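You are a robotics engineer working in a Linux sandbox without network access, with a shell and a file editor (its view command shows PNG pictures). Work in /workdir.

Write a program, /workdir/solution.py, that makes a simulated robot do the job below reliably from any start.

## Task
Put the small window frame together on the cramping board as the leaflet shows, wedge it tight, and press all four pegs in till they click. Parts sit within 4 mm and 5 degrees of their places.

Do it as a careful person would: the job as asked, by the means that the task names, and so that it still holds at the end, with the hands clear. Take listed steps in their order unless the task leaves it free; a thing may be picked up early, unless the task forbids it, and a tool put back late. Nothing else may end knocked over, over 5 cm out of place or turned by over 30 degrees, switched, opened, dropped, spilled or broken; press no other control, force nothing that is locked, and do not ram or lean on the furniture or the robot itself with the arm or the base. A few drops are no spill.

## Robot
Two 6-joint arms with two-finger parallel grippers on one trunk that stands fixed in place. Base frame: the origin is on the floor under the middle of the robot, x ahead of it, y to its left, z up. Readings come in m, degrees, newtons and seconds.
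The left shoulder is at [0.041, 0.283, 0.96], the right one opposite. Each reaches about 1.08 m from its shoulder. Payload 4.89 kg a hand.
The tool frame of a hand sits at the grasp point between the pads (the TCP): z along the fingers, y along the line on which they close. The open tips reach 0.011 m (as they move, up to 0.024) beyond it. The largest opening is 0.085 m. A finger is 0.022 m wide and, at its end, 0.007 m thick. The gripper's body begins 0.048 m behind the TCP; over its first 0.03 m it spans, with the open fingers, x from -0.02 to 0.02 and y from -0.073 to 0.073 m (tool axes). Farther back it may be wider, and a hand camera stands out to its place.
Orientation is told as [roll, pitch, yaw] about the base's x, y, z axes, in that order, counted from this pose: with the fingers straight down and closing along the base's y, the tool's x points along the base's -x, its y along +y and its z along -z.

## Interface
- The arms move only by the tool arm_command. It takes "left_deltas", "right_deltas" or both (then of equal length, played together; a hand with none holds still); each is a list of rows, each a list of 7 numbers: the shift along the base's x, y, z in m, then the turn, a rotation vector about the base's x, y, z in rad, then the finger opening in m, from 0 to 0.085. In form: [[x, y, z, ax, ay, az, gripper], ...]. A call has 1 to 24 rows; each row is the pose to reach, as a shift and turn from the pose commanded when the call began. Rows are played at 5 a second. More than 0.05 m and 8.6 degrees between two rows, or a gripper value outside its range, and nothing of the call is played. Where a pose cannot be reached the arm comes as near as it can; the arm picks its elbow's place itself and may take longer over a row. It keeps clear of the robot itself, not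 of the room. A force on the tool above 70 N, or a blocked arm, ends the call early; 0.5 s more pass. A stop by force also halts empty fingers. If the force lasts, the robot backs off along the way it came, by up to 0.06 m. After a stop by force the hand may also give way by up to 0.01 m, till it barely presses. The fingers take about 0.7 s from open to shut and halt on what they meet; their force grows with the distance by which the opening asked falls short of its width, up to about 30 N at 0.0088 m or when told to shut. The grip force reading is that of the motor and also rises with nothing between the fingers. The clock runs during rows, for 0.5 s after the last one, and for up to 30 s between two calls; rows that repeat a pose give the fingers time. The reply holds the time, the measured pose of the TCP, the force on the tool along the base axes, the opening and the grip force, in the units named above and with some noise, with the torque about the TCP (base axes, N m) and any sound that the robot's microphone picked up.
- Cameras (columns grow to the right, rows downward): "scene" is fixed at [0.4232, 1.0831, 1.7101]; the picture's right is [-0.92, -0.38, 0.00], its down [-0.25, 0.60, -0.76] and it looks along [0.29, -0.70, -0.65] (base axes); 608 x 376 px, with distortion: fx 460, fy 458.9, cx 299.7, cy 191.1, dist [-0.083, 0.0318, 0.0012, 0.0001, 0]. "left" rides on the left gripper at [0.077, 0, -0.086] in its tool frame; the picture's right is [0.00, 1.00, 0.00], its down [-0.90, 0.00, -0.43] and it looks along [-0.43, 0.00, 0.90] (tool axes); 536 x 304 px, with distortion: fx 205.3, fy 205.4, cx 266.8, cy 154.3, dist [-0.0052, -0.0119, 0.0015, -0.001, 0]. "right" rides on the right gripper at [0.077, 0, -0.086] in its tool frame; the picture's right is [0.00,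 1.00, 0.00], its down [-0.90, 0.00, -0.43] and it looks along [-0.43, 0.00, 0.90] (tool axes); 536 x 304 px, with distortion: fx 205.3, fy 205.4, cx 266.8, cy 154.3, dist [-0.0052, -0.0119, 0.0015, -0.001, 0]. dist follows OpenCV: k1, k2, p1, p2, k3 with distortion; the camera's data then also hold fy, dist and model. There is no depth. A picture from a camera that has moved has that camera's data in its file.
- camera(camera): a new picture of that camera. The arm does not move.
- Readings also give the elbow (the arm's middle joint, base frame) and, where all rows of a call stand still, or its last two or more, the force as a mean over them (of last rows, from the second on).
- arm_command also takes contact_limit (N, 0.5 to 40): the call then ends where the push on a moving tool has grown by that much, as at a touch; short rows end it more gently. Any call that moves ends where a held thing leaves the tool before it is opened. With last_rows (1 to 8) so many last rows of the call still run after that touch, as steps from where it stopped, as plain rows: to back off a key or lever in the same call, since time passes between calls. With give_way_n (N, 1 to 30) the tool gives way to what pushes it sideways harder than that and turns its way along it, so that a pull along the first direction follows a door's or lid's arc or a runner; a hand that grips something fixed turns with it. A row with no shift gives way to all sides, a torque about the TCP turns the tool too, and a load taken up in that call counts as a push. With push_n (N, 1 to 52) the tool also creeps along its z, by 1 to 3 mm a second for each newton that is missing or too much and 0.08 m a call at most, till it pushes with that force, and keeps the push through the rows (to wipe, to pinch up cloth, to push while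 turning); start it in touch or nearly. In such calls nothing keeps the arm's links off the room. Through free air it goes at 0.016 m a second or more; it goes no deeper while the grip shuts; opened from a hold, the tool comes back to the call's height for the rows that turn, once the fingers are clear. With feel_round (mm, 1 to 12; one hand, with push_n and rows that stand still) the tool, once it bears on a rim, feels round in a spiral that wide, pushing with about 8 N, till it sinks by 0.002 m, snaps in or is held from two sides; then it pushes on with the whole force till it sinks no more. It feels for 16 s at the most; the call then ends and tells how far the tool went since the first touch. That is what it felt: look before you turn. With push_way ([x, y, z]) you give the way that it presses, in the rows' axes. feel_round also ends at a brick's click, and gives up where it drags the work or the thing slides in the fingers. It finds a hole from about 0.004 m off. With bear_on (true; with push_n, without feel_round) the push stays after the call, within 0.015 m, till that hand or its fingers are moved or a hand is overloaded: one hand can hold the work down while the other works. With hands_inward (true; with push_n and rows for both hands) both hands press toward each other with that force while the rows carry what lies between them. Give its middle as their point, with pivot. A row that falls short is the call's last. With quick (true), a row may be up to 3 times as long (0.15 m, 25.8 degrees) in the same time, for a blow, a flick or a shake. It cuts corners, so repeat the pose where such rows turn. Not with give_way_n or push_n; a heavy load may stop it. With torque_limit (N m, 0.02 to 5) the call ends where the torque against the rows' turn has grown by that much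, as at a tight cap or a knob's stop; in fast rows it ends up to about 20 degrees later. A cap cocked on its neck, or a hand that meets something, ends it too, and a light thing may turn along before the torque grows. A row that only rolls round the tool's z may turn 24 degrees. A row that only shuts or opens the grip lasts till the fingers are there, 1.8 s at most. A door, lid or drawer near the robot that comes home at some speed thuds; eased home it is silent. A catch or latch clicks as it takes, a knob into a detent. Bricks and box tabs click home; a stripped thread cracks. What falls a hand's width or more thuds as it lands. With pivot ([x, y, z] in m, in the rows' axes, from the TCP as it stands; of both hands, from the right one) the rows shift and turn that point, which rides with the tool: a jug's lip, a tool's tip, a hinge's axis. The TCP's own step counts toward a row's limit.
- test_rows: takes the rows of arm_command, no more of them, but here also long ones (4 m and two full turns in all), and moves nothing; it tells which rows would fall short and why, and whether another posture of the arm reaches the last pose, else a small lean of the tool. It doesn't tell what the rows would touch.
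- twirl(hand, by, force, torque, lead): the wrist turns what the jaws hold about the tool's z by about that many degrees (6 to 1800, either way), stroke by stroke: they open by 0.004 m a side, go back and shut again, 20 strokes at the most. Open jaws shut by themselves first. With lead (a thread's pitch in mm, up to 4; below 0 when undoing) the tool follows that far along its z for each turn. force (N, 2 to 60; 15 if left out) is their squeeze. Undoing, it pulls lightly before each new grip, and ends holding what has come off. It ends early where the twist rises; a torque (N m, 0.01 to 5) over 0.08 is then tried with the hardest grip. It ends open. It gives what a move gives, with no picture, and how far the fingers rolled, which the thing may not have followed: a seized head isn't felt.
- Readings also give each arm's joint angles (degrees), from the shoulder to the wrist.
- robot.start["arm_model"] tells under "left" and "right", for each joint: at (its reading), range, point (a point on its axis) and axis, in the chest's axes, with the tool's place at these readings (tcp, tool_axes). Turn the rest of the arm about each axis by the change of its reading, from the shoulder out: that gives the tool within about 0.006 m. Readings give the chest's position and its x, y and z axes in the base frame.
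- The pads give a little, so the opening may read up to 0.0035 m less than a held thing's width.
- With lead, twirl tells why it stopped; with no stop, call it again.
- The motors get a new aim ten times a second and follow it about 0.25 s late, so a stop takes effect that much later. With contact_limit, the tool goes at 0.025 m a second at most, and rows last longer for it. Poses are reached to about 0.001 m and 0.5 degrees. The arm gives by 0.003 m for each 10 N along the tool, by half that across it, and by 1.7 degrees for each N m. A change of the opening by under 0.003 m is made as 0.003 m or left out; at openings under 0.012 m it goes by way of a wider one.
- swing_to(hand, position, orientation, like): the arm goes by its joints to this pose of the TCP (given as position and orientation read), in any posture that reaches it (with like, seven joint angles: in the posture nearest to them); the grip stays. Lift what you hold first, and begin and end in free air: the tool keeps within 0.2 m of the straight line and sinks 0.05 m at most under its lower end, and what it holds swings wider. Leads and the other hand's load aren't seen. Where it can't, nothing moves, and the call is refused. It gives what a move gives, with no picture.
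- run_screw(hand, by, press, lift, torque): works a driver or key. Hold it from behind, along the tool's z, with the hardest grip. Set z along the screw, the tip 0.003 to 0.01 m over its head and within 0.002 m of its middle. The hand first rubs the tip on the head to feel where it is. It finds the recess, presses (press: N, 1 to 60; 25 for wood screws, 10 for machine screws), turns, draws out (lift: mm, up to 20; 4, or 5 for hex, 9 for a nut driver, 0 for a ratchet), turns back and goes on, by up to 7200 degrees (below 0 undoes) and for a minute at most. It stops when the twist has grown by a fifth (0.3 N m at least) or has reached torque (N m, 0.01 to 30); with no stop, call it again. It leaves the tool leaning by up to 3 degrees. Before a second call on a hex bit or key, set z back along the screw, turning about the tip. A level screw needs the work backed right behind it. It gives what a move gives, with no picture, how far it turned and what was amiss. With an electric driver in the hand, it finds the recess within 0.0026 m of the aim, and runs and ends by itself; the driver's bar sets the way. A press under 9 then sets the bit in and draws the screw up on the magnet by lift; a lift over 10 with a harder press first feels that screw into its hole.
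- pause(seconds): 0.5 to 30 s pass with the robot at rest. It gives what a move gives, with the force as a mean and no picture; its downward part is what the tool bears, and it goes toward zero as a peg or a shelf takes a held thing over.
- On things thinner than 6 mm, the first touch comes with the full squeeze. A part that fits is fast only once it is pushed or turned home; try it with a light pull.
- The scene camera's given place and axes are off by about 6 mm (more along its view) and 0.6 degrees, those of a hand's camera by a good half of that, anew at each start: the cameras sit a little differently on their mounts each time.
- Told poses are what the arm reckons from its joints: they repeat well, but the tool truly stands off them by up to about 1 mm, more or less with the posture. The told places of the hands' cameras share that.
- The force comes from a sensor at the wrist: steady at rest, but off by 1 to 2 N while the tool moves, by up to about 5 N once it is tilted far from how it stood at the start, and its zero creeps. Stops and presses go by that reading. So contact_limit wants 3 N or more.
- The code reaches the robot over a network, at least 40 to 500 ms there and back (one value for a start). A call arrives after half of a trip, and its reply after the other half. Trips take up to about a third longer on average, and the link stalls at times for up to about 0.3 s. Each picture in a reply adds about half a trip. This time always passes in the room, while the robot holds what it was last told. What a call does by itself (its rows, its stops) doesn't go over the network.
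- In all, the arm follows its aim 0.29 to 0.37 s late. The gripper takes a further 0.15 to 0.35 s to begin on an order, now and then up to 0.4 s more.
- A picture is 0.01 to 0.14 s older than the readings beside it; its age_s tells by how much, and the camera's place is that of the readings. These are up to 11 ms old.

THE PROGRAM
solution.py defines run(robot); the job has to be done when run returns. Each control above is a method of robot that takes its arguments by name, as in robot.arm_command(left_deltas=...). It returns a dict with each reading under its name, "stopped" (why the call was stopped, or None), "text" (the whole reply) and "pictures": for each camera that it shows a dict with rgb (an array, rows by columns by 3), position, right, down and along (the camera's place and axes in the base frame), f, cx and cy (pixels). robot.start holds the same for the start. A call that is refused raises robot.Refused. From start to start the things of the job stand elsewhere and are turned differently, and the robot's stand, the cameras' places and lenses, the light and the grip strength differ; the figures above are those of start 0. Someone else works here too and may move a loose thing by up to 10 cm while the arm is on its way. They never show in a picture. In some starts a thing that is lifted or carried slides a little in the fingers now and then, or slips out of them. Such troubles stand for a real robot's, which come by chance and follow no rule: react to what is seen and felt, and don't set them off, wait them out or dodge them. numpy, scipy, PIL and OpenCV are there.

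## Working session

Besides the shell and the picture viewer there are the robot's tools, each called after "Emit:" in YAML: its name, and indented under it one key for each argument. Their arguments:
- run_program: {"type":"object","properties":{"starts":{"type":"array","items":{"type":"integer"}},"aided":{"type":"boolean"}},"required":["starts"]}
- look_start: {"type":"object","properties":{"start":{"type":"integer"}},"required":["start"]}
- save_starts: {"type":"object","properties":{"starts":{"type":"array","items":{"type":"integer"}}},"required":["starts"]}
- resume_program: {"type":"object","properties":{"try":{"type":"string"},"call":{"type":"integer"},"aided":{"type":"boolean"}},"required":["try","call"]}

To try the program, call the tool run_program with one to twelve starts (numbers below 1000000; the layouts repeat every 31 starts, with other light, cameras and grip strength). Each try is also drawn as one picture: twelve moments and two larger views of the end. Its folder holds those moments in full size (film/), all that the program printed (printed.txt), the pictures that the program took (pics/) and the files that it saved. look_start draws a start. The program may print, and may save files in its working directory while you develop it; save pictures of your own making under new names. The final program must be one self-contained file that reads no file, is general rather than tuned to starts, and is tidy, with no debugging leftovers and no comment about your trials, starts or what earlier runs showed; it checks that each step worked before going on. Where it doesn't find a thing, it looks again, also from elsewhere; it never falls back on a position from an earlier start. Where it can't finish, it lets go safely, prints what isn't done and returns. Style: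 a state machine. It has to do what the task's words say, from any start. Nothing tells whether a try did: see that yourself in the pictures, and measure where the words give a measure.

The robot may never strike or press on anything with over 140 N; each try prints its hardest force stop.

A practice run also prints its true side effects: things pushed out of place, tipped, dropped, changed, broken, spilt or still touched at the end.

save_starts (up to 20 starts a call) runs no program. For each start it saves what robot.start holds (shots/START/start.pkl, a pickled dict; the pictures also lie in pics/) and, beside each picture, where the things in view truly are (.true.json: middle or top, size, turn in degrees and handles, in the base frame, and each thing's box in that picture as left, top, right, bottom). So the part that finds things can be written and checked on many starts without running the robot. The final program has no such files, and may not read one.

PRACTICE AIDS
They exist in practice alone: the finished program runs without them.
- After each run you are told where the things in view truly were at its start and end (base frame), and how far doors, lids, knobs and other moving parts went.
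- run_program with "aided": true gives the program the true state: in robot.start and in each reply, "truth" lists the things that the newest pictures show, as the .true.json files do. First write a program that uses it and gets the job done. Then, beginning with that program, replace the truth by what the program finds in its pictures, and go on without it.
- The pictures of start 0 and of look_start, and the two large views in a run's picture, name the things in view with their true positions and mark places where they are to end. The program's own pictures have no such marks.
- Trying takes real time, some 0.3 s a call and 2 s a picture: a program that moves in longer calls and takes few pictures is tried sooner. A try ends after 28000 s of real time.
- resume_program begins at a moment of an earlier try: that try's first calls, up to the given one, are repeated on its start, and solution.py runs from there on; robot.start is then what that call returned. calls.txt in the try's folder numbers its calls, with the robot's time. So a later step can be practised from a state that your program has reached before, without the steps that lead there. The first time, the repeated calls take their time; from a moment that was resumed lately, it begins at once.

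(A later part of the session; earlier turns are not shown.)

```bash
cd /workdir && cat src/60_arm.py src/70_plan.py
```

```text
# ---------------------------------------------------------------- one arm

def path_through(corners, step=0.002, turn=0.5):
    legs = [np.array(corners[:1], float)]
    for start, end in zip(corners, corners[1:]):
        count = int(max(norm(end[:3] - start[:3]) / step, abs(end[3:] - start[3:]).sum() / turn)) + 1
        legs.append(np.linspace(start, end, count + 1)[1:])
    return np.vstack(legs)


class Arm:
    """Commands one arm by absolute poses, and keeps its readings and its camera's calibration."""

    def __init__(self, robot, name):
        self.robot, self.name, self.side = robot, name, 1 if name == "left" else -1
        self.mount, self.calibrated, self.grey = np.eye(4), False, np.zeros(3)
        self.held, self.grasp, self.clicks = None, None, 0
        self.read(robot.start)
        self.aim, self.opening = self.pose, min(self.width, OPEN)
        self.lens = inv(self.tool) @ camera_frame(robot.start["pictures"][name])
        self.home = np.array([0.41, 0.45 if self.side > 0 else -0.37, 0.96, 0.0, 0.0, 0.0])

    def read(self, reply):
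        roll, pitch, yaw = reply[self.name + "_orientation"]
        self.tool = frame(*reply[self.name + "_position"], yaw, pitch, roll)
        self.tool[:3, :3] = self.tool[:3, :3] @ FINGERS_DOWN
        self.pose = self.unwound(tool_poses(self.tool))
        self.force = np.array(reply[self.name + "_ft_force"], float)
        self.width = reply[self.name + "_width"]
        heard = [line for line in reply["text"].splitlines() if line.startswith("heard")]
        self.clicks += any("snap" in line or "click" in line for line in heard)
        if self.held:
            self.held.pose = self.tool @ self.grasp

    def unwound(self, pose):
        """The pose with its yaw counted the way in which the wrist can turn to it."""
        middle = heading(Posture(self.side, tool_frames([pose])).ahead[0])
        return np.r_[pose[:3], middle + wrap(pose[3] - middle), pose[4:]]

    @property
    def parked(self):
        return norm(self.aim[:3] - self.home[:3]) < 0.01

    def within_reach(self, pose, shift):
        """The pose moved by as much of the shift as is in reach."""
        poses = pose + np.outer(np.linspace(0.0, 1.0, 21), np.r_[shift, 0.0, 0.0, 0.0])
        return poses[Posture(self.side, tool_frames(poses[1:])).in_reach.cumprod().sum()]

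    def above(self, pose, height=0.84):
        """The pose raised to that height as far as is in reach, square to the line on which the fingers close."""
        way = frame(yaw=pose[3], roll=pose[5])[:3, 2]
        return self.within_reach(pose, max(height - pose[2], 0.0) * way)

    def boxes(self, pose):
        tool = tool_frames(pose)
        return np.vstack([tool @ gripper_boxes(OPEN), Posture(self.side, tool[None]).boxes()[0]])

    def command(self, rows, **options):
        reply = self.robot.arm_command(**{self.name + "_deltas": [[*map(float, row), self.opening] for row in rows]},
                                       **options)
        self.read(reply)
        fell_short = "out of reach" in reply["text"]
        if reply["stopped"] or fell_short:
            self.aim = self.pose
        if self.held and ("left the tool" in (reply["stopped"] or "") or self.width < self.opening + 0.003):
            raise Trouble(f"the {self.held.shape.name} slipped from the fingers")
        if "passed its limit" in (reply["stopped"] or ""):
            raise Trouble("the hand met something hard")
        if fell_short:
            raise Trouble("a pose was out of reach")
        return reply["stopped"]

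    def follow(self, corners, step=0.04, rest=1, touch=None, **options):
        """Goes through the poses in rows of that step. With touch, tells whether that force stopped it."""
        path = path_through([self.aim, *map(self.unwound, corners)], min(0.002, step / 4))
        frames, at = tool_frames(path), 0
        if touch:
            options["contact_limit"] = touch
        while True:
            turns = Rotation.from_matrix(frames[:, :3, :3] @ frames[at, :3, :3].T).as_rotvec()
            deltas, rows = np.c_[path[:, :3] - path[at, :3], turns], []
            while at < len(path) - 1 and len(rows) < 24 - rest and norm(turns[at]) < 2.6:
                gone = np.cumsum(norm(np.diff(deltas[at:].reshape(-1, 2, 3), axis=0), axis=2) / [step, 0.14], 0).max(1)
                at += max(1, np.searchsorted(gone, 1.001))
                rows.append(deltas[at])
            arrived = at == len(path) - 1
            stopped = self.command(rows + rows[-1:] * (rest * arrived), **options)
            if stopped and not touch:
                raise Trouble("the arm met something")
            if stopped:
                return True
            self.aim = path[at]
            if arrived:
                return False

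    def move(self, pose, **options):
        return self.follow([pose], **options)

    def shift(self, shift, **options):
        return self.move(shifted(self.aim, shift), **options)

    def move_exactly(self, pose):
        """Moves in free air, and makes up for what the arm falls short."""
        for _ in range(3):
            self.move(pose, step=0.02, rest=2)
            error = self.pose - self.aim
            if norm(error[:3]) < 0.0007 and abs(error[3:]).max() < 0.5:
                return
            self.aim = self.pose

    def stroke(self, shift, force):
        """Moves level by the shift while bearing down with that force."""
        self.shift(shift, step=0.002, push_n=force, push_way=[0.0, 0.0, -1.0])
        self.aim = self.pose

    def set_fingers(self, opening):
        self.opening = float(np.clip(opening, 0.0, OPEN))
        self.command(np.zeros((3, 6)))

    def look(self):
        picture = self.robot.camera(camera=self.name)["pictures"][self.name]
        self.tool = camera_frame(picture) @ inv(self.lens)
        if self.held:
            self.held.pose = self.tool @ self.grasp
        return View(self, picture, self.tool, float(np.clip(self.width, 0.0, OPEN)))


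# ---------------------------------------------------------------- planning

# Where along its length each part may be taken, the best place first.
HOLDS = {STILE: (0.0, 0.02, -0.02, 0.04, -0.04, 0.06, -0.06), RAIL: (0.0, 0.015, -0.015, 0.03, -0.03),
         WEDGE: (0.012, 0.024, 0.0, 0.036, -0.012, -0.03), DOG: (0.017, 0.01, 0.022, 0.0),
         PEG: (0.014, 0.018, 0.021, 0.0, -0.01)}
OVER_ALL = 0.855                                # with the TCP this high, the fingers pass over every part
TILTS = np.arange(-60.0, 56.0, 5.0)
# Spots of the bench, in the board's frame, where a part may be put down to be taken anew.
STOPOVERS = [(x, y) for y in (0.27, -0.27, 0.36, -0.36) for x in (-0.1, 0.0)]
PAD_POINT = 0.008                               # the middle of a grip lies this far back from the fingertips


class Plan:
    """A way for one arm to take a thing at one tool pose and to leave it at another."""

    def __init__(self, cost, arm, start, end=None, opening=OPEN, width=None, goal=None):
        self.cost, self.arm, self.start, self.end = cost, arm, start, end
        self.opening, self.width, self.goal = opening, width, goal


def cheapest(plans):
    return min(filter(None, plans), key=lambda plan: plan.cost, default=None)


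def holds(thing):
    """Rows of: the point between the pads, the way they close, the thing's width and depth there, and a cost."""
    shape, rows = thing.shape, []
    length, across, deep = shape.size
    if shape in ROUND:
        ways = [frame(yaw=heading(thing.axis) + turn)[:3, 1] for turn in np.arange(0.0, 360.0, 15.0)]
        ways = [way for way in ways if abs(way @ thing.axis) < 0.1]
    else:
        ways = [sign * way for way in thing.pose[:3, 1:3].T for sign in (1.0, -1.0) if abs(way[2]) < 0.7]
    asides = (0.006, -0.006) if thing.upright and shape not in ROUND else (0.0,)
    for (rank, along), way, aside in itertools.product(enumerate(HOLDS[shape]), ways, asides):
        point = thing.middle + along * thing.axis + aside * np.cross(way, thing.axis)
        sizes = 0.02 + 0.16 * (along + PAD) if shape is WEDGE else across, deep
        is_by_top = abs(way @ thing.pose[:3, 2]) > 0.7
        rows.append((*point, *way, *sizes[::-1 if is_by_top else 1], 0.3 * rank))
    if shape in ROUND and abs(thing.axis[2]) < 0.1:
        rows += [(*thing.middle + aside * ways[0], *np.cross(way, UP), length, deep, 1.0 + 150.0 * abs(aside))
                 for aside in (0.0, 0.004, -0.004, 0.0075, -0.0075) for way in ways]
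    return np.array(rows)


def grips(thing, floor):
    """Tool poses that take the thing, the width between the pads at each, and how poor a grip it is."""
    rows, rounded = holds(thing), thing.shape in ROUND
    extras = [0.0] if thing.upright else [0.0, 0.004] if rounded else [0.0, 0.005, 0.01, 0.014, 0.017]
    row, tilt, extra = combinations(np.arange(len(rows)), TILTS, extras)
    point, way, (width, deep, cost) = rows[row, :3], rows[row, 3:6], rows[row, 6:].T
    to_tip = PAD_POINT * np.cos(np.radians(tilt))
    to_corner = to_tip + PAD * abs(np.sin(np.radians(tilt)))
    rise = np.maximum(0.0, floor + (0.002 if rounded else 0.005) + to_corner - point[:, 2]) + extra
    poses = np.c_[point + rise[:, None] * unit(UP - way[:, 2:] * way), wrap(heading(way) - 90.0), tilt,
                  np.degrees(np.arcsin(way[:, 2]))]
    poses[:, :3] -= tool_frames(poses)[:, :3, 2] * (tip_reach(width) - PAD_POINT)[:, None]
    if rounded:
        bite = to_corner - rise
        cost, keep = cost + 100.0 * extra, bite > 0.0025
    else:
        bite = deep / 2 - rise + to_tip
        cost, keep = cost + 3.0 * ramp(bite, 0.018, 0.005) ** 2, bite > 0.0055
    return poses[keep], width[keep], cost[keep]


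def squared(pose, tool):
    """The pose of a round thing once the pads have centred it and turned it square to their closing line."""
    local = inv(tool) @ pose
    turn = frame(local[0, 3], 0.0, local[2, 3])
    turn[:3, :3] = Rotation.align_vectors([local[:3, 0] * [1, 0, 1]], [local[:3, 0]])[0].as_matrix() @ local[:3, :3]
    return tool @ turn


def likenesses(shape, pose):
    """The poses in which a thing of that shape fills the same room as in this one."""
    if shape in ROUND:
        return [pose @ frame(roll=spin) for spin in np.arange(0.0, 360.0, 5.0)]
    return [pose @ frame(yaw=yaw) for yaw in ((0.0, 180.0) if shape is RAIL else (0.0,))]


def fingertips(poses, opening, rise=0.0):
    """The corners of the fingers at each pose, up to that height over their ends."""
    tip = tip_reach(opening)
    pieces = [box(-PAD, PAD, -opening / 2 - thick, opening / 2 + thick, tip - max(rise, back), tip - back)
              for thick, back in ((0.0065, 0.0), (0.0125, 0.007)) if back <= rise]
    corners, frames = np.vstack([carry(piece, CUBE) for piece in pieces]), tool_frames(poses)
    return corners @ frames[:, :3, :3].transpose(0, 2, 1) + frames[:, None, :3, 3]


class Planner:
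    """Chooses grips, pushes, routes and viewpoints that are in reach and touch nothing else."""

    def __init__(self, scene, arms):
        self.scene, self.arms = scene, arms
        self.tried = []

    def obstacles(self, arm, thing=None):
        """All that this arm has to keep clear of while it works on the thing."""
        parked = [other.boxes(other.home) for other in self.arms if other is not arm]
        return np.vstack([self.scene.obstacles(thing), *parked])

    def strain(self, arm, poses):
        """How awkward each pose is, or how like one that failed; infinite if it or the air above is out of reach."""
        posture, above = (Posture(arm.side, tool_frames(poses + [0, 0, rise, 0, 0, 0])) for rise in (0.0, 0.05))
        cost = (1.5 * ramp(above.stretch, 0.785, 0.811) + 0.5 * (posture.twist / 168.0) ** 2
                + (poses[:, 4] / 35.0) ** 2 + 0.4 * ramp(poses[:, 4], 0.0, -30.0) + 0.4 * arm.parked)
        for apart in (poses - pose for pose in self.tried):
            cost += (norm(apart[:, :3], axis=1) < 0.006) & (abs(wrap(apart[:, 3:])).max(1) < 8.0)
        return np.where(posture.in_reach & above.in_reach, cost, np.inf)

    @staticmethod
    def room(arm, poses, opening, obstacles, load=None):
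        """The gap between the obstacles and the arm, with its load, at each pose."""
        frames = tool_frames(poses)
        pieces = gripper_boxes(opening) if load is None else np.vstack([gripper_boxes(opening), load])
        return clearance(np.concatenate([frames[:, None] @ pieces, Posture(arm.side, frames).boxes()], 1), obstacles)

    def crowding(self, arm, poses, openings, thing, poses_of_thing):
        """How close the hand comes to other things, and its body to the thing itself; infinite if it touches."""
        gap, obstacles = np.zeros(len(poses)), self.obstacles(arm, thing)
        relative = inv(poses_of_thing) @ tool_frames(poses)
        for opening in np.unique(openings):
            same = openings == opening
            gap[same] = np.minimum(self.room(arm, poses[same], opening, obstacles),
                                   clearance(relative[same][:, None] @ gripper_boxes(opening)[4:], thing.shape.boxes))
        return np.where(gap > 0.0012, 3.0 * ramp(gap, 0.006, 0.001) ** 2, np.inf)

    def takes(self, arm, thing):
        """The grips that this arm can make on the thing where it lies: poses, widths, openings and costs."""
        poses, widths, costs = grips(thing, self.scene.floor(thing.middle))
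        costs = costs + self.strain(arm, poses)
        index, slack = combinations(np.flatnonzero(np.isfinite(costs)), [0.008, 0.004, 0.002])
        poses, widths, openings = poses[index], widths[index], widths[index] + 2 * slack
        costs = costs[index] + 2.0 * ramp(slack, 0.008, 0.002) ** 2
        costs += self.crowding(arm, poses, openings, thing, thing.pose)
        order = [i for i in np.argsort(costs) if np.isfinite(costs[i])]
        order = np.array(order, int)[np.sort(np.unique(index[order], return_index=True)[1])]
        return poses[order], widths[order], openings[order], costs[order]

    def vacant(self, thing, poses, margin):
        """Those of the poses at which the thing would keep that margin from all that it doesn't rest on."""
        raised = np.array([frame(z=abs(margin) + 0.001) @ pose @ thing.shape.boxes for pose in poses])
        gaps = clearance(raised, self.scene.obstacles(thing), margin + 0.001)
        return [pose for pose, gap in zip(poses, gaps) if gap > margin]

    def transfer(self, thing, goals, takes=None):
        """The best plan that takes the thing to one of the goal poses, or None."""
        best = None
        for arm in self.arms if len(goals) else ():
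            starts, widths, openings, costs = takes[arm] if takes else self.takes(arm, thing)
            grip, goal = combinations(np.arange(len(starts)), np.arange(len(goals)))
            ends = tool_poses(np.array(goals)[goal] @ inv(thing.pose) @ tool_frames(starts)[grip])
            points_down = (abs(ends[:, 4]) < 61.0) & (abs(ends[:, 5]) < 3.0)
            total = np.where(points_down, costs[grip] + self.strain(arm, ends), np.inf)
            order = np.argsort(total)[:min(np.isfinite(total).sum(), 3000)]
            for batch in np.split(order, range(100, len(order), 300)) if len(order) else ():
                if best and total[batch[0]] >= best.cost:
                    break
                full = total[batch] + self.crowding(arm, ends[batch], widths[grip[batch]] + 0.006, thing,
                                                    np.array(goals)[goal[batch]])
                i, cost = batch[full.argmin()], full.min()
                if np.isfinite(cost):
                    best = cheapest([best, Plan(cost, arm, starts[grip[i]], ends[i], openings[grip[i]],
                                                widths[grip[i]], goals[goal[i]])])
        return best

    def free_spots(self, thing, rest):
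        """The poses in which the thing, turned as in that rest, can be put on a free spot of the bench."""
        height = rest[2, 3] - Thing(thing.shape, rest).corners[:, 2].min() + BENCH_Z - BOARD_Z
        rest = frame(*-rest[:3, 3]) @ rest
        return self.vacant(thing, [self.scene.on_board(x, y, height, yaw) @ rest
                                   for x, y in STOPOVERS for yaw in np.arange(0.0, 360.0, 45.0)], 0.02)

    def set_down(self, arm):
        """The best plan that puts what the arm holds on a free spot, or None."""
        spots = np.reshape(self.free_spots(arm.held, arm.held.pose), (-1, 4, 4))
        ends, openings = tool_poses(spots @ inv(arm.grasp)), np.full(len(spots), arm.width + 0.008)
        costs = self.strain(arm, ends) + self.crowding(arm, ends, openings, arm.held, spots)
        return cheapest(Plan(cost, arm, arm.aim, end, goal=spot)
                        for cost, end, spot in zip(costs, ends, spots) if np.isfinite(cost))

    def stopover(self, thing, goals):
        """The best plan that puts the thing down where it can be taken to one of the goals, or None.

        A wedge that lies on its side is stood on its butt, from where it can be laid flat.
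        """
        takes = {arm: self.takes(arm, thing) for arm in self.arms}
        spots = self.free_spots(thing, np.eye(4))
        if thing.shape is DOG and thing.axis[2] > 0.99:
            spots = self.free_spots(thing, STANDING)[::8]
        elif thing.shape is WEDGE and thing.on_side:
            spots, goals = self.free_spots(thing, ON_BUTT), spots
        lying, plans = thing.pose, []
        for spot in spots if any(len(poses) for poses, *_ in takes.values()) else ():
            first = self.transfer(thing, likenesses(thing.shape, spot), takes)
            if first and not any(plan.cost < first.cost + 1.0 for plan in plans):
                thing.pose = spot
                second = self.transfer(thing, goals)
                thing.pose = lying
                if second:
                    first.cost += second.cost
                    plans.append(first)
        return cheapest(plans)

    def touches(self, thing, starts, ends, opening, costs=0.0):
        """The best of the straight strokes from starts to ends, for whichever arm, or None."""
        plans = []
        for arm in self.arms:
            cost = costs + np.maximum(self.strain(arm, starts), self.strain(arm, ends))
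            gap = np.min([self.room(arm, poses, opening, self.obstacles(arm, thing))
                          for poses in (starts, (starts + ends) / 2, ends)], 0)
            gap = np.minimum(gap, clearance(tool_frames(starts)[:, None] @ gripper_boxes(opening), thing.boxes))
            cost = np.where(gap > 0.0012, cost + 3.0 * ramp(gap, 0.005, 0.001) ** 2, np.inf)
            if np.isfinite(cost.min()):
                plans.append(Plan(cost.min(), arm, starts[cost.argmin()], ends[cost.argmin()], opening))
        return cheapest(plans)

    def push(self, thing, spot, way, travel, opening=0.0):
        """A plan that pushes the thing along the level way, with the fingertips at that spot of its side."""
        asides = [0.0, 0.003, -0.003] + [0.008, -0.008] * (thing.shape in ROUND)
        turns, tilts, asides = combinations([0.0, 180.0] if opening else [0.0, 90.0, 180.0, 270.0], TILTS, asides)
        poses = np.c_[np.zeros((len(turns), 3)), heading(way) + turns, tilts, np.zeros(len(turns))]
        top, floor, aside = thing.corners[:, 2].max(), self.scene.floor(thing.middle), np.cross(UP, way)
        ends, fingers = fingertips(poses, opening), fingertips(poses, opening, top - floor - 0.008)
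        poses[:, :3] = (np.r_[spot[:2], floor + min(0.006, 0.3 * (top - floor))] - np.outer(ends[..., 2].min(1), UP)
                        - np.outer((fingers @ way).max(1), way) + np.outer(asides - (ends @ aside).mean(1), aside))
        return self.touches(thing, shifted(poses, -0.008 * way), shifted(poses, travel * way), opening,
                            100.0 * abs(asides) + 0.3 * (turns % 180 == 0))

    def press(self, thing, spot, travel):
        """A plan that brings the lowest edge of the shut fingers down on that spot of the thing's top."""
        yaws, tilts = combinations(np.arange(-180.0, 180.0, 15.0), TILTS)
        poses = np.c_[np.zeros((len(yaws), 3)), yaws, tilts, np.zeros(len(yaws))]
        edge = np.c_[np.sign(tilts) * (PAD - 0.001), np.zeros(len(yaws)), np.full(len(yaws), tip_reach(0.0))]
        poses[:, :3] = spot - (tool_frames(poses)[:, :3, :3] @ edge[:, :, None])[..., 0]
        return self.touches(thing, shifted(poses, 0.008 * UP), shifted(poses, travel), 0.0)

    def drag(self, thing):
        """A plan that shifts the thing to where it is easier to take, or None.

        What would roll under the fingertips is pushed. The rest is drawn along under them, near its
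        trailing edge so that it doesn't tip.
        """
        lying, floor, plans = thing.pose, self.scene.floor(thing.middle), []
        for way in (self.scene.on_board(yaw=yaw)[:3, 0] for yaw in np.arange(0.0, 360.0, 22.5)):
            behind = -((thing.corners - thing.middle) @ way).min()
            for distance in (0.015, 0.03, 0.06, 0.09):
                swept = [frame(*(share * distance * way)) @ lying for share in (0.25, 0.5, 0.75, 1.0)]
                if thing.shape in ROUND:
                    plan = self.push(thing, thing.middle - behind * way, way, distance + behind / 2)
                else:
                    spot = thing.middle + 0.02 * thing.axis - 0.006 * way
                    plan = self.press(thing, np.r_[spot[:2], thing.corners[:, 2].max()], distance * way)
                would_fall = self.scene.floor(swept[-1][:3, 3]) < floor - 0.003
                if not plan or would_fall or len(self.vacant(thing, swept, -0.002)) < len(swept):
                    break
                thing.pose, plan.goal = swept[-1], swept[-1]
                hemmed = 20.0 - 200.0 * clearance(frame(z=0.03) @ thing.boxes, self.scene.obstacles(thing))
                plan.cost += 20.0 * distance + min(self.takes(arm, thing)[-1].min(initial=hemmed) for arm in self.arms)
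                thing.pose = lying
                plans.append(plan)
        return cheapest(plans)

    def lookout(self, plan):
        """A pose short of the plan's start, from which the hand's camera sees what it is going for."""
        arm, axis = plan.arm, tool_frames(plan.start)[:3, 2]
        back = arm.within_reach(plan.start, -axis * max(0.05, (plan.start[2] - OVER_ALL) / axis[2]))
        is_clear = self.room(arm, arm.above(back, OVER_ALL)[None], OPEN, self.obstacles(arm))[0] > 0.015
        return arm.above(back if is_clear else plan.start, OVER_ALL)

    def route(self, arm, goal):
        """The poses of a clear way to the goal."""
        start, goal = arm.aim, arm.unwound(goal)
        middle, dice = (start + goal) / 2, np.random.default_rng(0)
        inward = middle[:3] + 0.12 * unit(np.array([0.55, 0.1 * arm.side, middle[2]]) - middle[:3])
        ways = [[], [np.r_[start[:3], goal[3:]]], [np.r_[goal[:3], start[3:]]],
                [np.r_[inward, start[3:]], np.r_[inward, goal[3:]]]]
        for first, last in [start, goal] + dice.normal(size=(25, 2, 6)) * [0.06, 0.1, 0.0, 15.0, 0.0, 0.0]:
            ways += [[first], [last], [first, last]]
        for via, margin in itertools.product(ways, (0.018 if arm.held else 0.012, 0.009)):
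            poses = self.raised(arm, path_through([start, *via, goal], 0.015, 6.0), margin)
            if poses is not None:
                return [*poses, goal]
        raise Trouble("there is no clear way for the arm")

    def raised(self, arm, poses, margin):
        """The way raised till it clears all things by that margin, or None. A load is kept low, lest it fall far."""
        low = self.scene.obstacles(arm.held, post=False)
        tall = np.vstack([self.scene.post()] + [other.boxes(other.pose) for other in self.arms if other is not arm])
        load = arm.grasp @ arm.held.shape.boxes if arm.held else None
        opening = max(arm.opening, min(arm.width, OPEN))

        def least_rise(is_enough):
            rise = np.zeros(len(poses))
            for step in 0.16 / 2.0 ** np.arange(7):
                rise += step * ~is_enough(poses + np.outer(rise + step - 0.0025, np.eye(6)[2]))
            return rise

        needed = poses[:, 2] + least_rise(lambda trial: self.room(arm, trial, opening, low, load) > margin)
        apart = abs(np.subtract.outer(*[np.arange(len(poses))] * 2))
        heights = (needed - 0.008 * np.maximum(apart - 1, 0)).max(1)
        if not arm.held or self.scene.missing():
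            spare = least_rise(lambda trial: ~Posture(arm.side, tool_frames(trial)).in_reach) - 0.005
            heights = np.maximum(heights, np.minimum(OVER_ALL + 0.02 * bool(arm.held), poses[:, 2] + spare))
        poses = np.c_[poses[:, :2], heights, poses[:, 3:]]
        in_reach = Posture(arm.side, tool_frames(poses[2:])).in_reach.all()
        return poses if in_reach and self.room(arm, poses, opening, tall, load).min() > 0.0005 else None

    def viewpoint(self, spot, distance, arms, yaw=None):
        """The arm and the pose from which its camera best sees the spot at about that distance."""
        yaws, tilts, farther = combinations(np.arange(-90.0, 91.0, 15.0), np.arange(-10.0, 41.0, 5.0),
                                            [0.0, 0.03, 0.06, 0.12])
        poses = np.c_[np.zeros((len(yaws), 3)), yaws, tilts, np.zeros(len(yaws))]
        sight = LENS + (distance + farther)[:, None] * unit(np.array([-0.25, 0.0, 1.0]))
        poses[:, :3] = spot - (tool_frames(poses)[:, :3, :3] @ sight[:, :, None])[..., 0]
        plans = []
        for arm in arms:
            cost = self.strain(arm, poses) + 20.0 * farther + (0.0 if yaw is None else ((yaws - yaw) / 20.0) ** 2)
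            cost[self.room(arm, poses, OPEN, self.obstacles(arm)) < 0.025] = np.inf
            if np.isfinite(cost.min()):
                plans.append(Plan(cost.min(), arm, poses[cost.argmin()]))
        return cheapest(plans)
```

```bash
cd /workdir && sed -n 1,300p src/80_job.py
```

```text
# ---------------------------------------------------------------- the leaflet's steps

class Step:
    """One part's place in the board's frame, where it is first put down, and the state that seats it."""

    def __init__(self, name, shape, place, seat, lanes=()):
        self.name, self.shape, self.place, self.seat, self.lanes = name, shape, place, seat, lanes
        self.done, self.clicked, self.tries = False, False, 0

    def misfit(self, thing, board):
        """How far the thing is from the place, along the board's axes, and by what angle."""
        seen = inv(board.pose) @ thing.pose
        alike = seen[:3, 0] @ self.place[:3, 0]
        angle = np.degrees(np.arccos(np.clip(abs(alike) if self.shape is RAIL else alike, -1.0, 1.0)))
        return seen[:3, 3] - self.place[:3, 3], angle

    def has_arrived(self, thing, board):
        """Whether the thing is at the place, or on the way from where it is put down."""
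        offset, angle = self.misfit(thing, board)
        offsets = np.array([np.zeros(3)] + [lane[:3, 3] - self.place[:3, 3] for lane in self.lanes])
        margin = [0.018, 0.018, 0.005] if self.lanes else [0.005, 0.005, 0.02]
        is_level = self.shape in ROUND or abs(thing.pose[2, 2]) > 0.998
        is_on_the_way = (offset > offsets.min(0) - margin).all() and (offset < offsets.max(0) + margin).all()
        return is_level and is_on_the_way and angle < 28.0


def leaflet_steps():
    sides = (("left", 0.095, 0.085), ("right", -0.095, -0.085))
    far_stile = Step("far stile", STILE, frame(0.105, 0.0, 0.015, 90.0), "square_up",
                     [frame(x, -0.018, 0.015, 90.0) for x in (0.07, 0.04, 0.0)])
    rails = [Step(f"{side} rail", RAIL, frame(0.03, y, 0.015), "slide_in", [frame(-0.025, y, 0.015)])
             for side, y, _ in sides]
    near_stile = Step("near stile", STILE, frame(-0.045, 0.0, 0.015, -90.0), "slide_in",
                      [frame(-0.1, 0.0, 0.015, -90.0)])
    dogs = [Step(f"{side} dog", DOG, frame(-0.0975, y, 0.01) @ STANDING, "press_in") for side, _, y in sides]
    wedges = [Step(f"{side} wedge", WEDGE, frame(-0.075, y, 0.012, -94.57), "drive_wedge",
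                   [frame(x, y - 0.068, 0.012, yaw) for x, yaw in ((-0.095, -108.0), (-0.098, -110.0))])
              for side, _, y in sides]
    pegs = [Step(f"{row} {side} peg", PEG, frame(x, y, 0.029) @ STANDING, "press_in")
            for row, x in (("far", 0.1), ("near", -0.04)) for side, y, _ in sides]
    return [far_stile, *rails, near_stile, *dogs, *wedges, *pegs]


# ---------------------------------------------------------------- the job

# Where each camera looks to be calibrated: a spot of the board, the distance and the yaw, for the left arm.
CALIBRATION = [(0.0, 0.03, 0.33, 0.0), (-0.02, 0.0, 0.28, -80.0), (-0.07, 0.08, 0.2, 0.0), (-0.02, 0.13, 0.28, 80.0)]
# Spots of the bench to look at, in the board's frame.
SURVEY = {"left": [(-0.07, 0.38), (-0.07, 0.56), (0.1, 0.5), (0.22, 0.3)],
          "right": [(-0.07, -0.28), (-0.07, -0.42), (0.1, -0.38), (0.23, -0.2)]}
SEARCH = [*itertools.product((-0.1, 0.04, 0.18), np.arange(-0.45, 0.61, 0.15)), (0.3, -0.4), (0.3, 0.4), (0.3, 0.55)]
WEDGE_BITE = 0.0023                             # a wedge is tight this far past its drawn place
TRIES = 14


class Job:
    """The state machine: each state does its work and returns the next one."""

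    def __init__(self, robot):
        self.arms = [Arm(robot, "left"), Arm(robot, "right")]
        self.steps = leaflet_steps()
        self.named = {step.name: step for step in self.steps}
        self.scene = self.planner = self.step = self.part = self.plan = self.retreat = None
        self.troubles, self.inspected = 0, False

    def run(self):
        state = self.find_board
        while state:
            try:
                state = state()
            except Trouble as trouble:
                print(f"{self.step.name if self.step else 'survey'}: {trouble}")
                self.troubles += 1
                state = self.recover if self.troubles < 4 * TRIES and self.scene else self.finish

    # ------------------------------------------------------------ moving and looking

    def travel(self, arm, pose, opening=None, rest=1):
        for other in self.arms:
            if other is not arm and not other.parked:
                other.follow(self.planner.route(other, other.home))
        self.arm, corners = arm, self.planner.route(arm, pose)
        if opening is not None and abs(opening - arm.opening) > 0.002:
            arm.move(corners[0], rest=0)
            arm.opening = opening
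        arm.follow(corners, step=0.015 if arm.held else 0.04, rest=rest)

    def look_at(self, spot, distance, arms=None, yaw=None):
        plan = self.planner.viewpoint(spot, distance, arms or self.arms, yaw)
        if not plan:
            raise Trouble("there is no place to look from")
        self.travel(plan.arm, plan.start, OPEN, rest=2)
        return plan.arm.look()

    def measure(self, arm, thing, *mates):
        """Looks at the thing, if need be also from elsewhere; forgets it and says so if it is not to be seen."""
        scene = self.scene
        for yaw in (None, -50.0, 50.0):
            view = arm.look() if yaw is None else self.look_at(thing.middle, 0.2, yaw=yaw)
            if thing in scene.refresh(view, thing, scene.host(thing), *mates):
                return True
            if thing not in scene.things:
                return False
        scene.forget(thing)
        return False

    def confirm(self, thing):
        """Keeps a new find only if fresh views bear it out."""
        scene = self.scene
        scene.things.remove(thing)
        if self.planner.viewpoint(thing.middle, 0.17, self.arms):
            views = [self.look_at(thing.middle, 0.17, yaw=yaw) for yaw in (-50.0, 10.0, 60.0)]
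            found = list(scene.refits(thing, views))
            self.note("confirm", thing.shape.name, np.round(thing.middle, 3), [(round(float(s), 2), np.round(t.middle, 3).tolist(), np.round(t.axis, 2).tolist()) for s, t in found])
            if scene.admit([max(found, key=lambda each: each[0])]):
                return
        scene.phantoms.append(thing)

    def approach(self, thing, make_plan, *mates):
        """Goes to just short of the plan's start, looks at the thing, and plans anew from what it sees."""
        plan = make_plan()
        for attempt in range(3):
            if not plan:
                break
            self.travel(plan.arm, self.planner.lookout(plan), OPEN, rest=2)
            if not self.measure(plan.arm, thing, *mates):
                raise Trouble(f"the {thing.shape.name} is not where it was")
            before, plan = plan, make_plan()
            if plan and plan.arm is before.arm and (attempt or norm(plan.start[:3] - before.start[:3]) < 0.02):
                return plan
        raise Trouble(f"there is no way to get at the {thing.shape.name}")

    def come_down(self, plan):
        """Lowers the hand to the plan's start."""
        arm = plan.arm
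        self.planner.tried.append(plan.start)
        self.travel(arm, arm.above(plan.start))
        arm.set_fingers(plan.opening)
        if arm.move(plan.start, step=0.005, touch=5.0):
            raise Trouble("the fingers came down on something")

    def rise(self, arm, away=np.zeros(3)):
        """Lifts the empty hand clear of the work."""
        back = shifted(arm.aim, away)
        arm.follow([back, arm.above(back)], step=0.015, rest=0)

    def withdraw(self, arm, away=np.zeros(3)):
        """Lifts the empty hand clear and looks at what it has done."""
        self.rise(arm, away)
        arm.move(arm.within_reach(arm.aim, -0.03 * arm.tool[:3, 2]), step=0.015, rest=0)
        arm.set_fingers(OPEN)
        self.measure(arm, self.part)

    def grip(self, thing, plan):
        arm = plan.arm
        self.come_down(plan)
        arm.set_fingers(plan.width - 0.01)
        if not -0.006 < arm.width - plan.width < 0.003:
            if arm.width < arm.opening + 0.003:
                self.scene.doubt(thing)
            raise Trouble(f"the grip on the {thing.shape.name} is not right")
        if thing.shape in LONG:
            view, seen, others = arm.look(), Thing(thing.shape, thing.pose), self.scene.others(thing)
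            fit(seen, [view], others, IN_THE_JAWS, reaches=(5.0, 3.0, 2.0, 1.0))
            share, shown = support(seen, [view], others)
            self.note("grip", round(arm.width * 1000, 1), round(share, 2), round(shown, 2), np.round((seen.middle - thing.middle) * 1000, 1))
            if shown > 0.12 and view.can_place(thing):
                if share < 0.5:
                    raise Trouble(f"the {thing.shape.name} has been moved")
                thing.pose = seen.pose
        elif abs(thing.axis @ arm.tool[:3, 1]) < 0.5:
            thing.pose = squared(thing.pose, arm.tool)
        arm.held, arm.grasp = thing, inv(arm.tool) @ thing.pose

    def let_go(self, arm, pose=None):
        thing, arm.held = arm.held, None
        arm.set_fingers(arm.width + 0.008)
        if pose is not None:
            thing.pose = pose

    def steady(self, arm, view):
        """Finds out from the view whether the held thing has slid in the fingers."""
        thing = arm.held
        before, others = thing.pose, self.scene.others(thing)
        axes = frame(*carry(arm.tool, [0.0, 0.0, 0.015]), arm.pose[3])
        tried = [(support(thing, [view], others)[0] + 0.1, thing.pose)]
        for slide, turn in itertools.product((0.0, 0.004, 0.008, 0.012), (0.0, 7.0, -7.0)):
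            trial = Thing(thing.shape, axes @ frame(z=-slide, pitch=turn) @ inv(axes) @ before)
            fit(trial, [view], others, IN_HAND, axes, (8.0, 4.0, 2.5, 1.5, 1.0))
            tried.append((support(trial, [view], others)[0] - 0.004 * abs(turn), trial.pose))
        share, pose = max(tried, key=lambda each: each[0])
        if share > 0.6:
            thing.pose, arm.grasp = pose, inv(arm.tool) @ pose
        self.note("steady", round(tried[0][0], 2), round(share, 2), np.round((inv(axes)[:3, :3] @ (pose - before)[:3, 3]) * 1000, 1), np.round(Rotation.from_matrix(inv(axes)[:3, :3] @ pose[:3, :3] @ before[:3, :3].T @ axes[:3, :3]).as_rotvec(degrees=True), 1))

    def delivery(self, arm, goal):
        """The tool pose that puts the held thing at the goal."""
        thing, turn = arm.held, np.eye(4)
        if thing.shape in ROUND:
            turn[:3, :3] = Rotation.align_vectors([goal[:3, 0]], [thing.axis])[0].as_matrix()
        else:
            turn[:3, :3] = goal[:3, :3] @ thing.pose[:3, :3].T
        for share in (1.0, 0.5, 0.0):
            part = nudge(np.r_[0.0, 0.0, 0.0, share * Rotation.from_matrix(turn[:3, :3]).as_rotvec(degrees=True)])
            end = tool_poses(frame(*goal[:3, 3]) @ part @ frame(*-thing.middle) @ arm.tool)
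            if np.isfinite(self.planner.strain(arm, end[None])[0]):
                return end
        raise Trouble(f"the {thing.shape.name} sits askew in the fingers")

    # ------------------------------------------------------------ states

    def find_board(self):
        for arm in self.arms:
            arm.opening = OPEN
            arm.follow([np.r_[arm.home[0], arm.aim[1], max(arm.aim[2], arm.home[2]), arm.aim[3:]], arm.home])
        for x, y in ((0.7, 0.08), (0.7, 0.3), (0.62, 0.0), (0.8, 0.15)):
            self.arm.follow([np.r_[spot, 1.05, 0.0, 5.0, 0.0] for spot in (self.arm.aim[:2], (x, y))], rest=2)
            board = board_in(self.arm.look())
            if board:
                self.scene = Scene(board)
                self.planner = Planner(self.scene, self.arms)
                return self.survey
        raise Trouble("the board is not to be seen")

    def survey(self):
        scene, views = self.scene, []
        for arm in self.arms:
            own = [self.look_at(scene.on_board(x, y * arm.side)[:3, 3], distance, [arm], yaw * arm.side)
                   for x, y, distance, yaw in CALIBRATION]
            if calibrate(arm, own, scene.board) < 0.75:
                raise Trouble(f"the {arm.name} camera's views of the board do not agree")
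            views += own + [self.look_at(scene.on_board(x, y, BENCH_Z - BOARD_Z)[:3, 3], 0.33, [arm], 0.0)
                            for x, y in SURVEY[arm.name]]
        fit(scene.board, views, [], FIXED, reaches=(1.5, 1.0))
        scene.surveyed = scene.board.pose
        leaflet = leaflet_in(views, scene.board)
        if not leaflet:
            raise Trouble("the leaflet is not to be seen")
        scene.things = [leaflet]
        scene.complete(views)
        return self.choose

    def search(self):
        """Looks over the bench, from where a thing was last seen outwards, till nothing is missing."""
        scene, views = self.scene, []
        loss = np.r_[scene.last_loss[:2], BOARD_Z]
        spots = sorted((scene.on_board(x, y)[:3, 3] for x, y in SEARCH), key=lambda spot: norm(spot - loss))
        for spot, yaws in [(loss, (-70.0, 0.0, 70.0))] + [(spot, (None,)) for spot in spots]:
            if self.planner.viewpoint(spot, 0.21, self.arms):
                for yaw in yaws:
                    views.append(self.look_at(spot, 0.21, yaw=yaw))
                    scene.refresh(views[-1])
                scene.recall(views)
                for thing in scene.complete(views, spot):
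                    self.confirm(thing)
                if not scene.missing():
                    return self.choose
        self.troubles += TRIES
        raise Trouble("not to be found: " + ", ".join(shape.name for shape in scene.missing()))

    def choose(self):
        """Takes up the first of the leaflet's steps that is not done."""
        if self.scene.missing():
            return self.search
        for self.step in self.steps:
            step, self.part = self.step, self.part_at(self.step)
            step.done = bool(self.part) and self.is_seated(step, self.part)
            if step.done:
                self.part.is_fast = self.named["right wedge"].done
            else:
                if not step.tries:
                    self.planner.tried = []
                step.tries += 1
                if step.tries > TRIES:
                    return self.finish
                self.inspected = False
                return getattr(self, step.seat) if self.part else self.bring
        return self.finish if self.inspected else self.inspect

    def part_at(self, step):
        return next((thing for thing in self.scene.all(step.shape) if step.has_arrived(thing, self.scene.board)), None)

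    def is_seated(self, step, part):
        """Whether the part sits as it should. One that is cramped already is given more leeway."""
        offset, angle = step.misfit(part, self.scene.board)
        leeway = 2.0 if self.named["left wedge"].done and step.done or step.tries > 5 else 1.0
        if step.shape is PEG:
            return step.clicked
        if step.shape is RAIL and self.named["near stile"].done:
            return True
        if step.shape is DOG:
            return offset[2] < 0.003
        if step.shape is WEDGE:
            return offset[1] > WEDGE_BITE - 0.0012 * leeway and abs(offset[0]) < 0.003
        aside = 0.0016 * leeway if step.name == "far stile" else max(0.0016 * leeway, 0.0025)
        return abs(offset[0]) < 0.0016 * leeway and abs(offset[1]) < aside and angle < 1.2 * leeway

    def hole(self, step):
        """The pose of a dog or peg in its hole, by where the hole was last seen."""
```

```bash
cd /workdir && sed -n 300,560p src/80_job.py; cat dev/t_sv.py
```

```text
        """The pose of a dog or peg in its hole, by where the hole was last seen."""
        place = self.scene.board.pose @ step.place
        if step.shape is PEG:
            seen = [stile.pose @ frame(x, y, 0.015) @ STANDING
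                    for stile in self.scene.all(STILE) for x, y in STILE_HOLES]
            return min(seen, key=lambda pose: norm(pose[:3, 3] - place[:3, 3]))
        return place

    def bring(self):
        """Takes a free part and puts it in its hole, or down where it is slid home from."""
        step, scene, planner = self.step, self.scene, self.planner
        taken = [self.part_at(other) for other in self.steps if other is not step]
        free = [thing for thing in scene.all(step.shape) if thing not in taken]
        first = [thing for thing in free if scene.is_in_the_way(thing)]
        others = [thing for thing in free if thing not in first]

        def goals(thing):
            places = planner.vacant(thing, [scene.board.pose @ lane for lane in step.lanes], 0.002) if step.lanes \
                else [self.hole(step)]
            return [pose for place in places for pose in likenesses(step.shape, place)]

        for choice, method in itertools.product((first, others), (planner.transfer, planner.stopover)):
            plans = {thing: method(thing, goals(thing)) for thing in choice}
            plan = cheapest(plans.values())
            if plan:
                self.part = next(thing for thing in choice if plans[thing] is plan)
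                self.plan = self.approach(self.part, lambda: method(self.part, goals(self.part)))
                self.note("plan", self.plan.arm.name, method.__name__, round(self.plan.cost, 1), np.round(self.plan.start, 3), np.round(self.plan.end, 3))
                self.grip(self.part, self.plan)
                return self.insert if method == planner.transfer and not step.lanes else self.put_down
        self.part = min(free, key=lambda thing: norm(thing.middle - scene.board.middle))
        return self.drag

    def drag(self):
        """Shifts a part that can't be taken where it lies to a better place."""
        if not self.planner.drag(self.part):
            self.scene.doubt(self.part)
            raise Trouble(f"there is no way to get at the {self.part.shape.name}")
        plan = self.approach(self.part, lambda: self.planner.drag(self.part))
        self.note("drag", plan.arm.name, np.round(plan.start, 3), np.round(plan.end, 3))
        self.come_down(plan)
        if self.part.shape in ROUND:
            self.drive(plan.arm, plan.end, 6.0)
        elif plan.arm.shift(-0.016 * UP, step=0.002, touch=3.0):
            plan.arm.stroke(np.r_[(plan.end - plan.start)[:2], 0.0], 5.0)
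        else:
            raise Trouble(f"the {self.part.shape.name} is not under the fingers")
        self.part.pose = plan.goal
        self.withdraw(plan.arm)
        return self.choose

    def carry_over(self, hover):
        arm = self.plan.arm
        arm.shift(0.02 * UP, step=0.01, rest=0)
        self.travel(arm, shifted(self.plan.end, hover * UP), rest=2)
        return arm

    def put_down(self):
        arm, goal = self.carry_over(0.018), self.plan.goal
        view = arm.look()
        self.scene.refresh(view)
        self.steady(arm, view)
        end = self.delivery(arm, goal)
        arm.move(shifted(end, 0.016 * UP), step=0.01)
        arm.move(shifted(end, -0.002 * UP), step=0.002, touch=4.0)
        self.note("down", round((arm.pose[2] - end[2]) * 1000, 1))
        if arm.pose[2] > end[2] + 0.014:
            raise Trouble(f"the {self.part.shape.name} came down on something")
        self.let_go(arm, goal)
        self.withdraw(arm)
        return self.choose

    def insert(self):
        """Lowers a dog or peg into its hole, and feels to either side for the hole if it meets the rim."""
        step, part = self.step, self.part
        depth, force = (0.025, 6.0) if part.shape is PEG else (0.02, 20.0)
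        arm = self.carry_over(depth + 0.014)
        clicks = arm.clicks
        for attempt, aside in enumerate((0.0, -0.003, 0.003) * 2):
            if not aside:
                view = arm.look()
                self.scene.refresh(view, *self.scene.all(STILE))
                if attempt:
                    self.steady(arm, view)
            end = self.delivery(arm, self.hole(step))
            end = shifted(end, aside * np.cross(arm.tool[:3, 1], UP))
            arm.move_exactly(shifted(end, (depth + 0.014) * UP))
            arm.move(shifted(end, 0.002 * UP), step=0.002, touch=force)
            self.note("insert", aside, round((arm.pose[2] - end[2]) * 1000, 1), arm.force)
            if arm.pose[2] < end[2] + depth - 0.007:
                step.clicked = arm.clicks > clicks
                self.let_go(arm, self.hole(step))
                self.withdraw(arm)
                return self.choose
            arm.move(shifted(end, (depth + 0.014) * UP), step=0.005, rest=2)
        raise Trouble(f"the {part.shape.name} did not go into its hole")

    def square_up(self):
        """Pushes the far stile against the fence, or along it against the end stop."""
        stile, board = self.part, self.scene.board
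        ahead, leftward = board.pose[:3, :2].T
        is_past_the_stop = carry(inv(board.pose), stile.corners)[:, 1].max() > 0.1515
        if is_past_the_stop and self.planner.vacant(stile, [stile.pose], 0.0005):
            return self.bring

        def plan():
            offset, angle = self.step.misfit(stile, board)
            if abs(offset[0]) > 0.0015 or angle > 1.0 or offset[1] > 0.0:
                return self.planner.push(stile, carry(stile.pose, [0.0, 0.02, 0.0]), ahead, 0.003 - offset[0], 0.06)
            return self.planner.push(stile, carry(stile.pose, [-0.15, 0.0, 0.0]), leftward, 0.003 - offset[1])

        push = self.approach(stile, plan)
        self.come_down(push)
        way = unit(push.end[:3] - push.start[:3])
        self.drive(push.arm, shifted(push.end, 0.006 * way), 8.0)
        offset, _ = self.step.misfit(stile, board)
        short = max(0.0, (push.end[:3] - push.arm.pose[:3]) @ way - 0.003)
        stile.pose = frame(*-short * way) @ board.pose @ frame(y=offset[1] * (push.opening > 0)) @ self.step.place
        self.withdraw(push.arm, -0.008 * way)
        return self.choose

    def drive(self, arm, end, force):
        """Moves straight on to the end, slowly over the last stretch, till that force builds up."""
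        way, distance = unit(end[:3] - arm.aim[:3]), norm(end[:3] - arm.aim[:3])
        stopped = distance > 0.02 and arm.move(shifted(end, -0.016 * way), step=0.005, rest=0, touch=force)
        stopped = stopped or arm.move(end, step=0.002, touch=force)
        self.note("drive", stopped, np.round((arm.pose - end)[:3] * 1000, 1), arm.force)
        return stopped

    def mated(self):
        """The pose in which the part sits in the joints of the parts before it, as they were last seen."""
        far, *rails = (self.part_at(self.named[name]) for name in ("far stile", "left rail", "right rail"))
        if self.part.shape is RAIL:
            pose = far.pose @ inv(self.named["far stile"].place) @ self.step.place
            return pose if pose[:3, 0] @ self.part.axis > 0 else pose @ frame(yaw=180.0)
        along = unit(sum(rail.axis * np.sign(rail.axis[0]) for rail in rails))
        left, right = (rail.middle for rail in rails)
        return frame(*(left + right) / 2 - 0.075 * along, heading(left - right) - 180.0)

    def slide_in(self):
        """Slides a rail into the far stile, or the near stile on to both rails."""
        part = self.part
        plan = self.approach(part, lambda: self.planner.transfer(part, [self.mated()]), *self.scene.all(RAIL))
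        goal, way = self.mated(), self.scene.board.pose[:3, 0]
        self.grip(part, plan)
        arm, left = plan.arm, (goal[:3, 3] - part.middle) @ way
        end = tool_poses(goal @ inv(arm.grasp))
        if left > 0.026:
            arm.move(shifted(end, -max(left - 0.01, 0.036) * way), step=0.004, touch=10.0)
        self.drive(arm, shifted(end, 0.006 * way), 15.0)
        short = max(0.0, (end[:3] - arm.pose[:3]) @ way)
        self.let_go(arm, frame(*-short * way) @ goal)
        self.withdraw(arm)
        return self.choose

    def drive_wedge(self):
        """Pushes the wedge in between its dog and the near stile, and watches it till it is tight."""
        wedge, board = self.part, self.scene.board
        tight = board.pose @ frame(y=WEDGE_BITE) @ self.step.place

        def plan():
            butt, home = (carry(pose, [0.05, 0.0, 0.0]) for pose in (wedge.pose, tight))
            travel = norm(home - butt)
            return self.planner.push(wedge, butt, unit(home - butt) if travel > 0.02 else board.pose[:3, 1], travel)

        push = self.approach(wedge, plan)
        arm, way = push.arm, unit(push.end[:3] - push.start[:3])
        self.note("push", arm.name, np.round(push.start, 3), np.round(push.end, 3))
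        self.come_down(push)
        self.drive(arm, shifted(push.end, -0.005 * way), 10.0)
        wedge.pose = frame(*arm.pose[:3] - push.end[:3]) @ tight
        for _ in range(5):
            seen = self.scene.refresh(arm.look(), wedge)
            left = WEDGE_BITE - self.step.misfit(wedge, board)[0][1]
            self.note("wedge left", wedge in seen, wedge.note, round(left * 1000, 1))
            onward = max(0.8 * left, 0.0006) * board.pose[:3, 1]
            if wedge not in seen or left < 0.0006 or arm.shift(onward, step=0.001, rest=2, touch=10.0):
                break
            wedge.pose = frame(*onward) @ wedge.pose
        self.withdraw(arm, -0.008 * way)
        return self.choose

    def press_in(self):
        """Presses a peg down till it clicks, or a dog till it sits on its shoulder."""
        part = self.part
        reach = part.shape.corners[0][:, 0].max()
        press = self.approach(part, lambda: self.planner.press(part, part.middle + reach * part.axis, -0.002 * UP))
        arm, clicks = press.arm, press.arm.clicks
        self.come_down(press)
        hardest = arm.force[2] + (48.0 if part.shape is PEG else 10.0)
        arm.shift(-0.03 * UP, step=0.002, touch=4.0)
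        floor = self.hole(self.step)[2, 3] - part.middle[2] + press.end[2] - 0.006
        while arm.clicks == clicks and arm.force[2] < hardest and arm.pose[2] > floor:
            arm.shift(-0.004 * UP, step=0.002, rest=2)
        self.note("press", arm.clicks - clicks, np.round(press.start[3:]), arm.force, round((arm.pose[2] - floor - 0.006) * 1000, 1))
        is_home = part.shape is PEG and self.step.tries > 3 and arm.pose[2] < floor + 0.0075
        part.pose, self.step.clicked = self.hole(self.step), arm.clicks > clicks or is_home
        part.is_fast = self.step.clicked
        self.withdraw(arm)
        return self.choose

    def inspect(self):
        """Measures all the parts once more."""
        for y in (0.08, -0.08):
            view = self.look_at(self.scene.on_board(-0.02, y, 0.03)[:3, 3], 0.2, yaw=0.0)
            self.scene.refresh(view, *self.scene.things)
        self.inspected = True
        return self.choose

    def recover(self):
        """Gets the hand empty and clear, and looks at the part that gave trouble."""
        arm = self.arm
        if arm.held and arm.width > arm.opening + 0.003:
            self.plan = None if self.plan.start is self.retreat else self.planner.set_down(arm)
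            if self.plan:
                self.retreat = self.plan.start
                return self.put_down
        self.empty(arm)
        if not self.scene.things:
            return self.survey
        if self.part in self.scene.things and self.planner.viewpoint(self.part.middle, 0.2, self.arms):
            self.look_at(self.part.middle, 0.2)
            self.measure(self.arm, self.part)
        return self.choose

    def empty(self, arm):
        """Lowers what the hand still holds, opens the fingers and lifts them clear."""
        thing, arm.held = arm.held, None
        is_blocked = arm.width > arm.opening + 0.003
        if thing and is_blocked:
            arm.shift(-0.1 * UP, step=0.004, touch=4.0)
        if thing or is_blocked:
            arm.set_fingers(arm.width + 0.008)
        if thing in self.scene.things:
            self.scene.forget(thing)
        self.rise(arm)

    def finish(self):
        for arm in self.arms:
            try:
                if self.planner and not arm.parked:
                    self.empty(arm)
                    arm.follow(self.planner.route(arm, arm.home))
            except Trouble as trouble:
                print(f"the {arm.name} arm stays where it is: {trouble}")
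        undone = [step.name for step in self.steps if not step.done]
        print("Not done: " + ", ".join(undone) if undone else "The frame is together, wedged and pegged.")


def run(robot):
    Job(robot).run()
from t_wtrack import *
def survey(run):
    hands,P=loadp('/workdir/runs/'+run); V=lambda i,o=OPEN:View(P[i][1],P[i][2],P[i][3],o)
    r0=next(i for i,p in enumerate(P) if p[1].name=='right'); n0=r0-8
    b=board_in(V(n0-1)); vs=[]
    for h,i0 in(('left',n0),('right',r0)):
        own=[V(i) for i in range(i0,i0+4)]; calibrate(hands[h],own,b); vs+=own+[V(i) for i in range(i0+4,i0+8)]
    fit(b,vs,[],FIXED,reaches=(1.5,1.)); sc=Scene(b); sc.things=[leaflet_in(vs,b)]
    return sc,vs,P,V
def spy():
    adm=Scene.admit
    def admit(self,c):
        c=sorted(c,key=lambda e:-e[0])
        if c and c[0][1].shape is DOG: print('  ',[(round(float(s),2),np.round(t.middle,3).tolist(),np.round(t.axis,1).tolist()) for s,t in c[:5] if s>.4])
        return adm(self,c)
    Scene.admit=admit
if __name__=='__main__':
  spy()
  for run in sys.argv[1:]:
    sc,vs,P,V=survey(run); sc.complete(vs); print(run,[(t.shape.name,t.note) for t in sc.things[1:]])
    if '126' in run:
        from ds import crop
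        ims=[]
        for d in sc.all(DOG)[1:]+[Thing(DOG,frame(.892,-.288,.752,-3))]:
            row=[]
            for v in vs:
                s,sh=support(d,[v],sc.others(d))
                if sh>.2 and len(row)<6:
                    im=draw(v,[d],4,[d]); x,y=(v.project(d.middle[None])[0]*4).astype(int); im=cv2.copyMakeBorder(im,130,130,130,130,0)[y:y+260,x:x+260].copy()
                    if im.shape[:2]==(260,260): cv2.putText(im,f'{s:.2f} {sh:.2f}',(3,15),0,.5,(0,255,255)); row.append(im)
            ims.append(np.hstack(row+[np.zeros((260,260,3),np.uint8)]*(6-len(row))))
        cv2.imwrite('../v/ph.png',np.vstack(ims))
```

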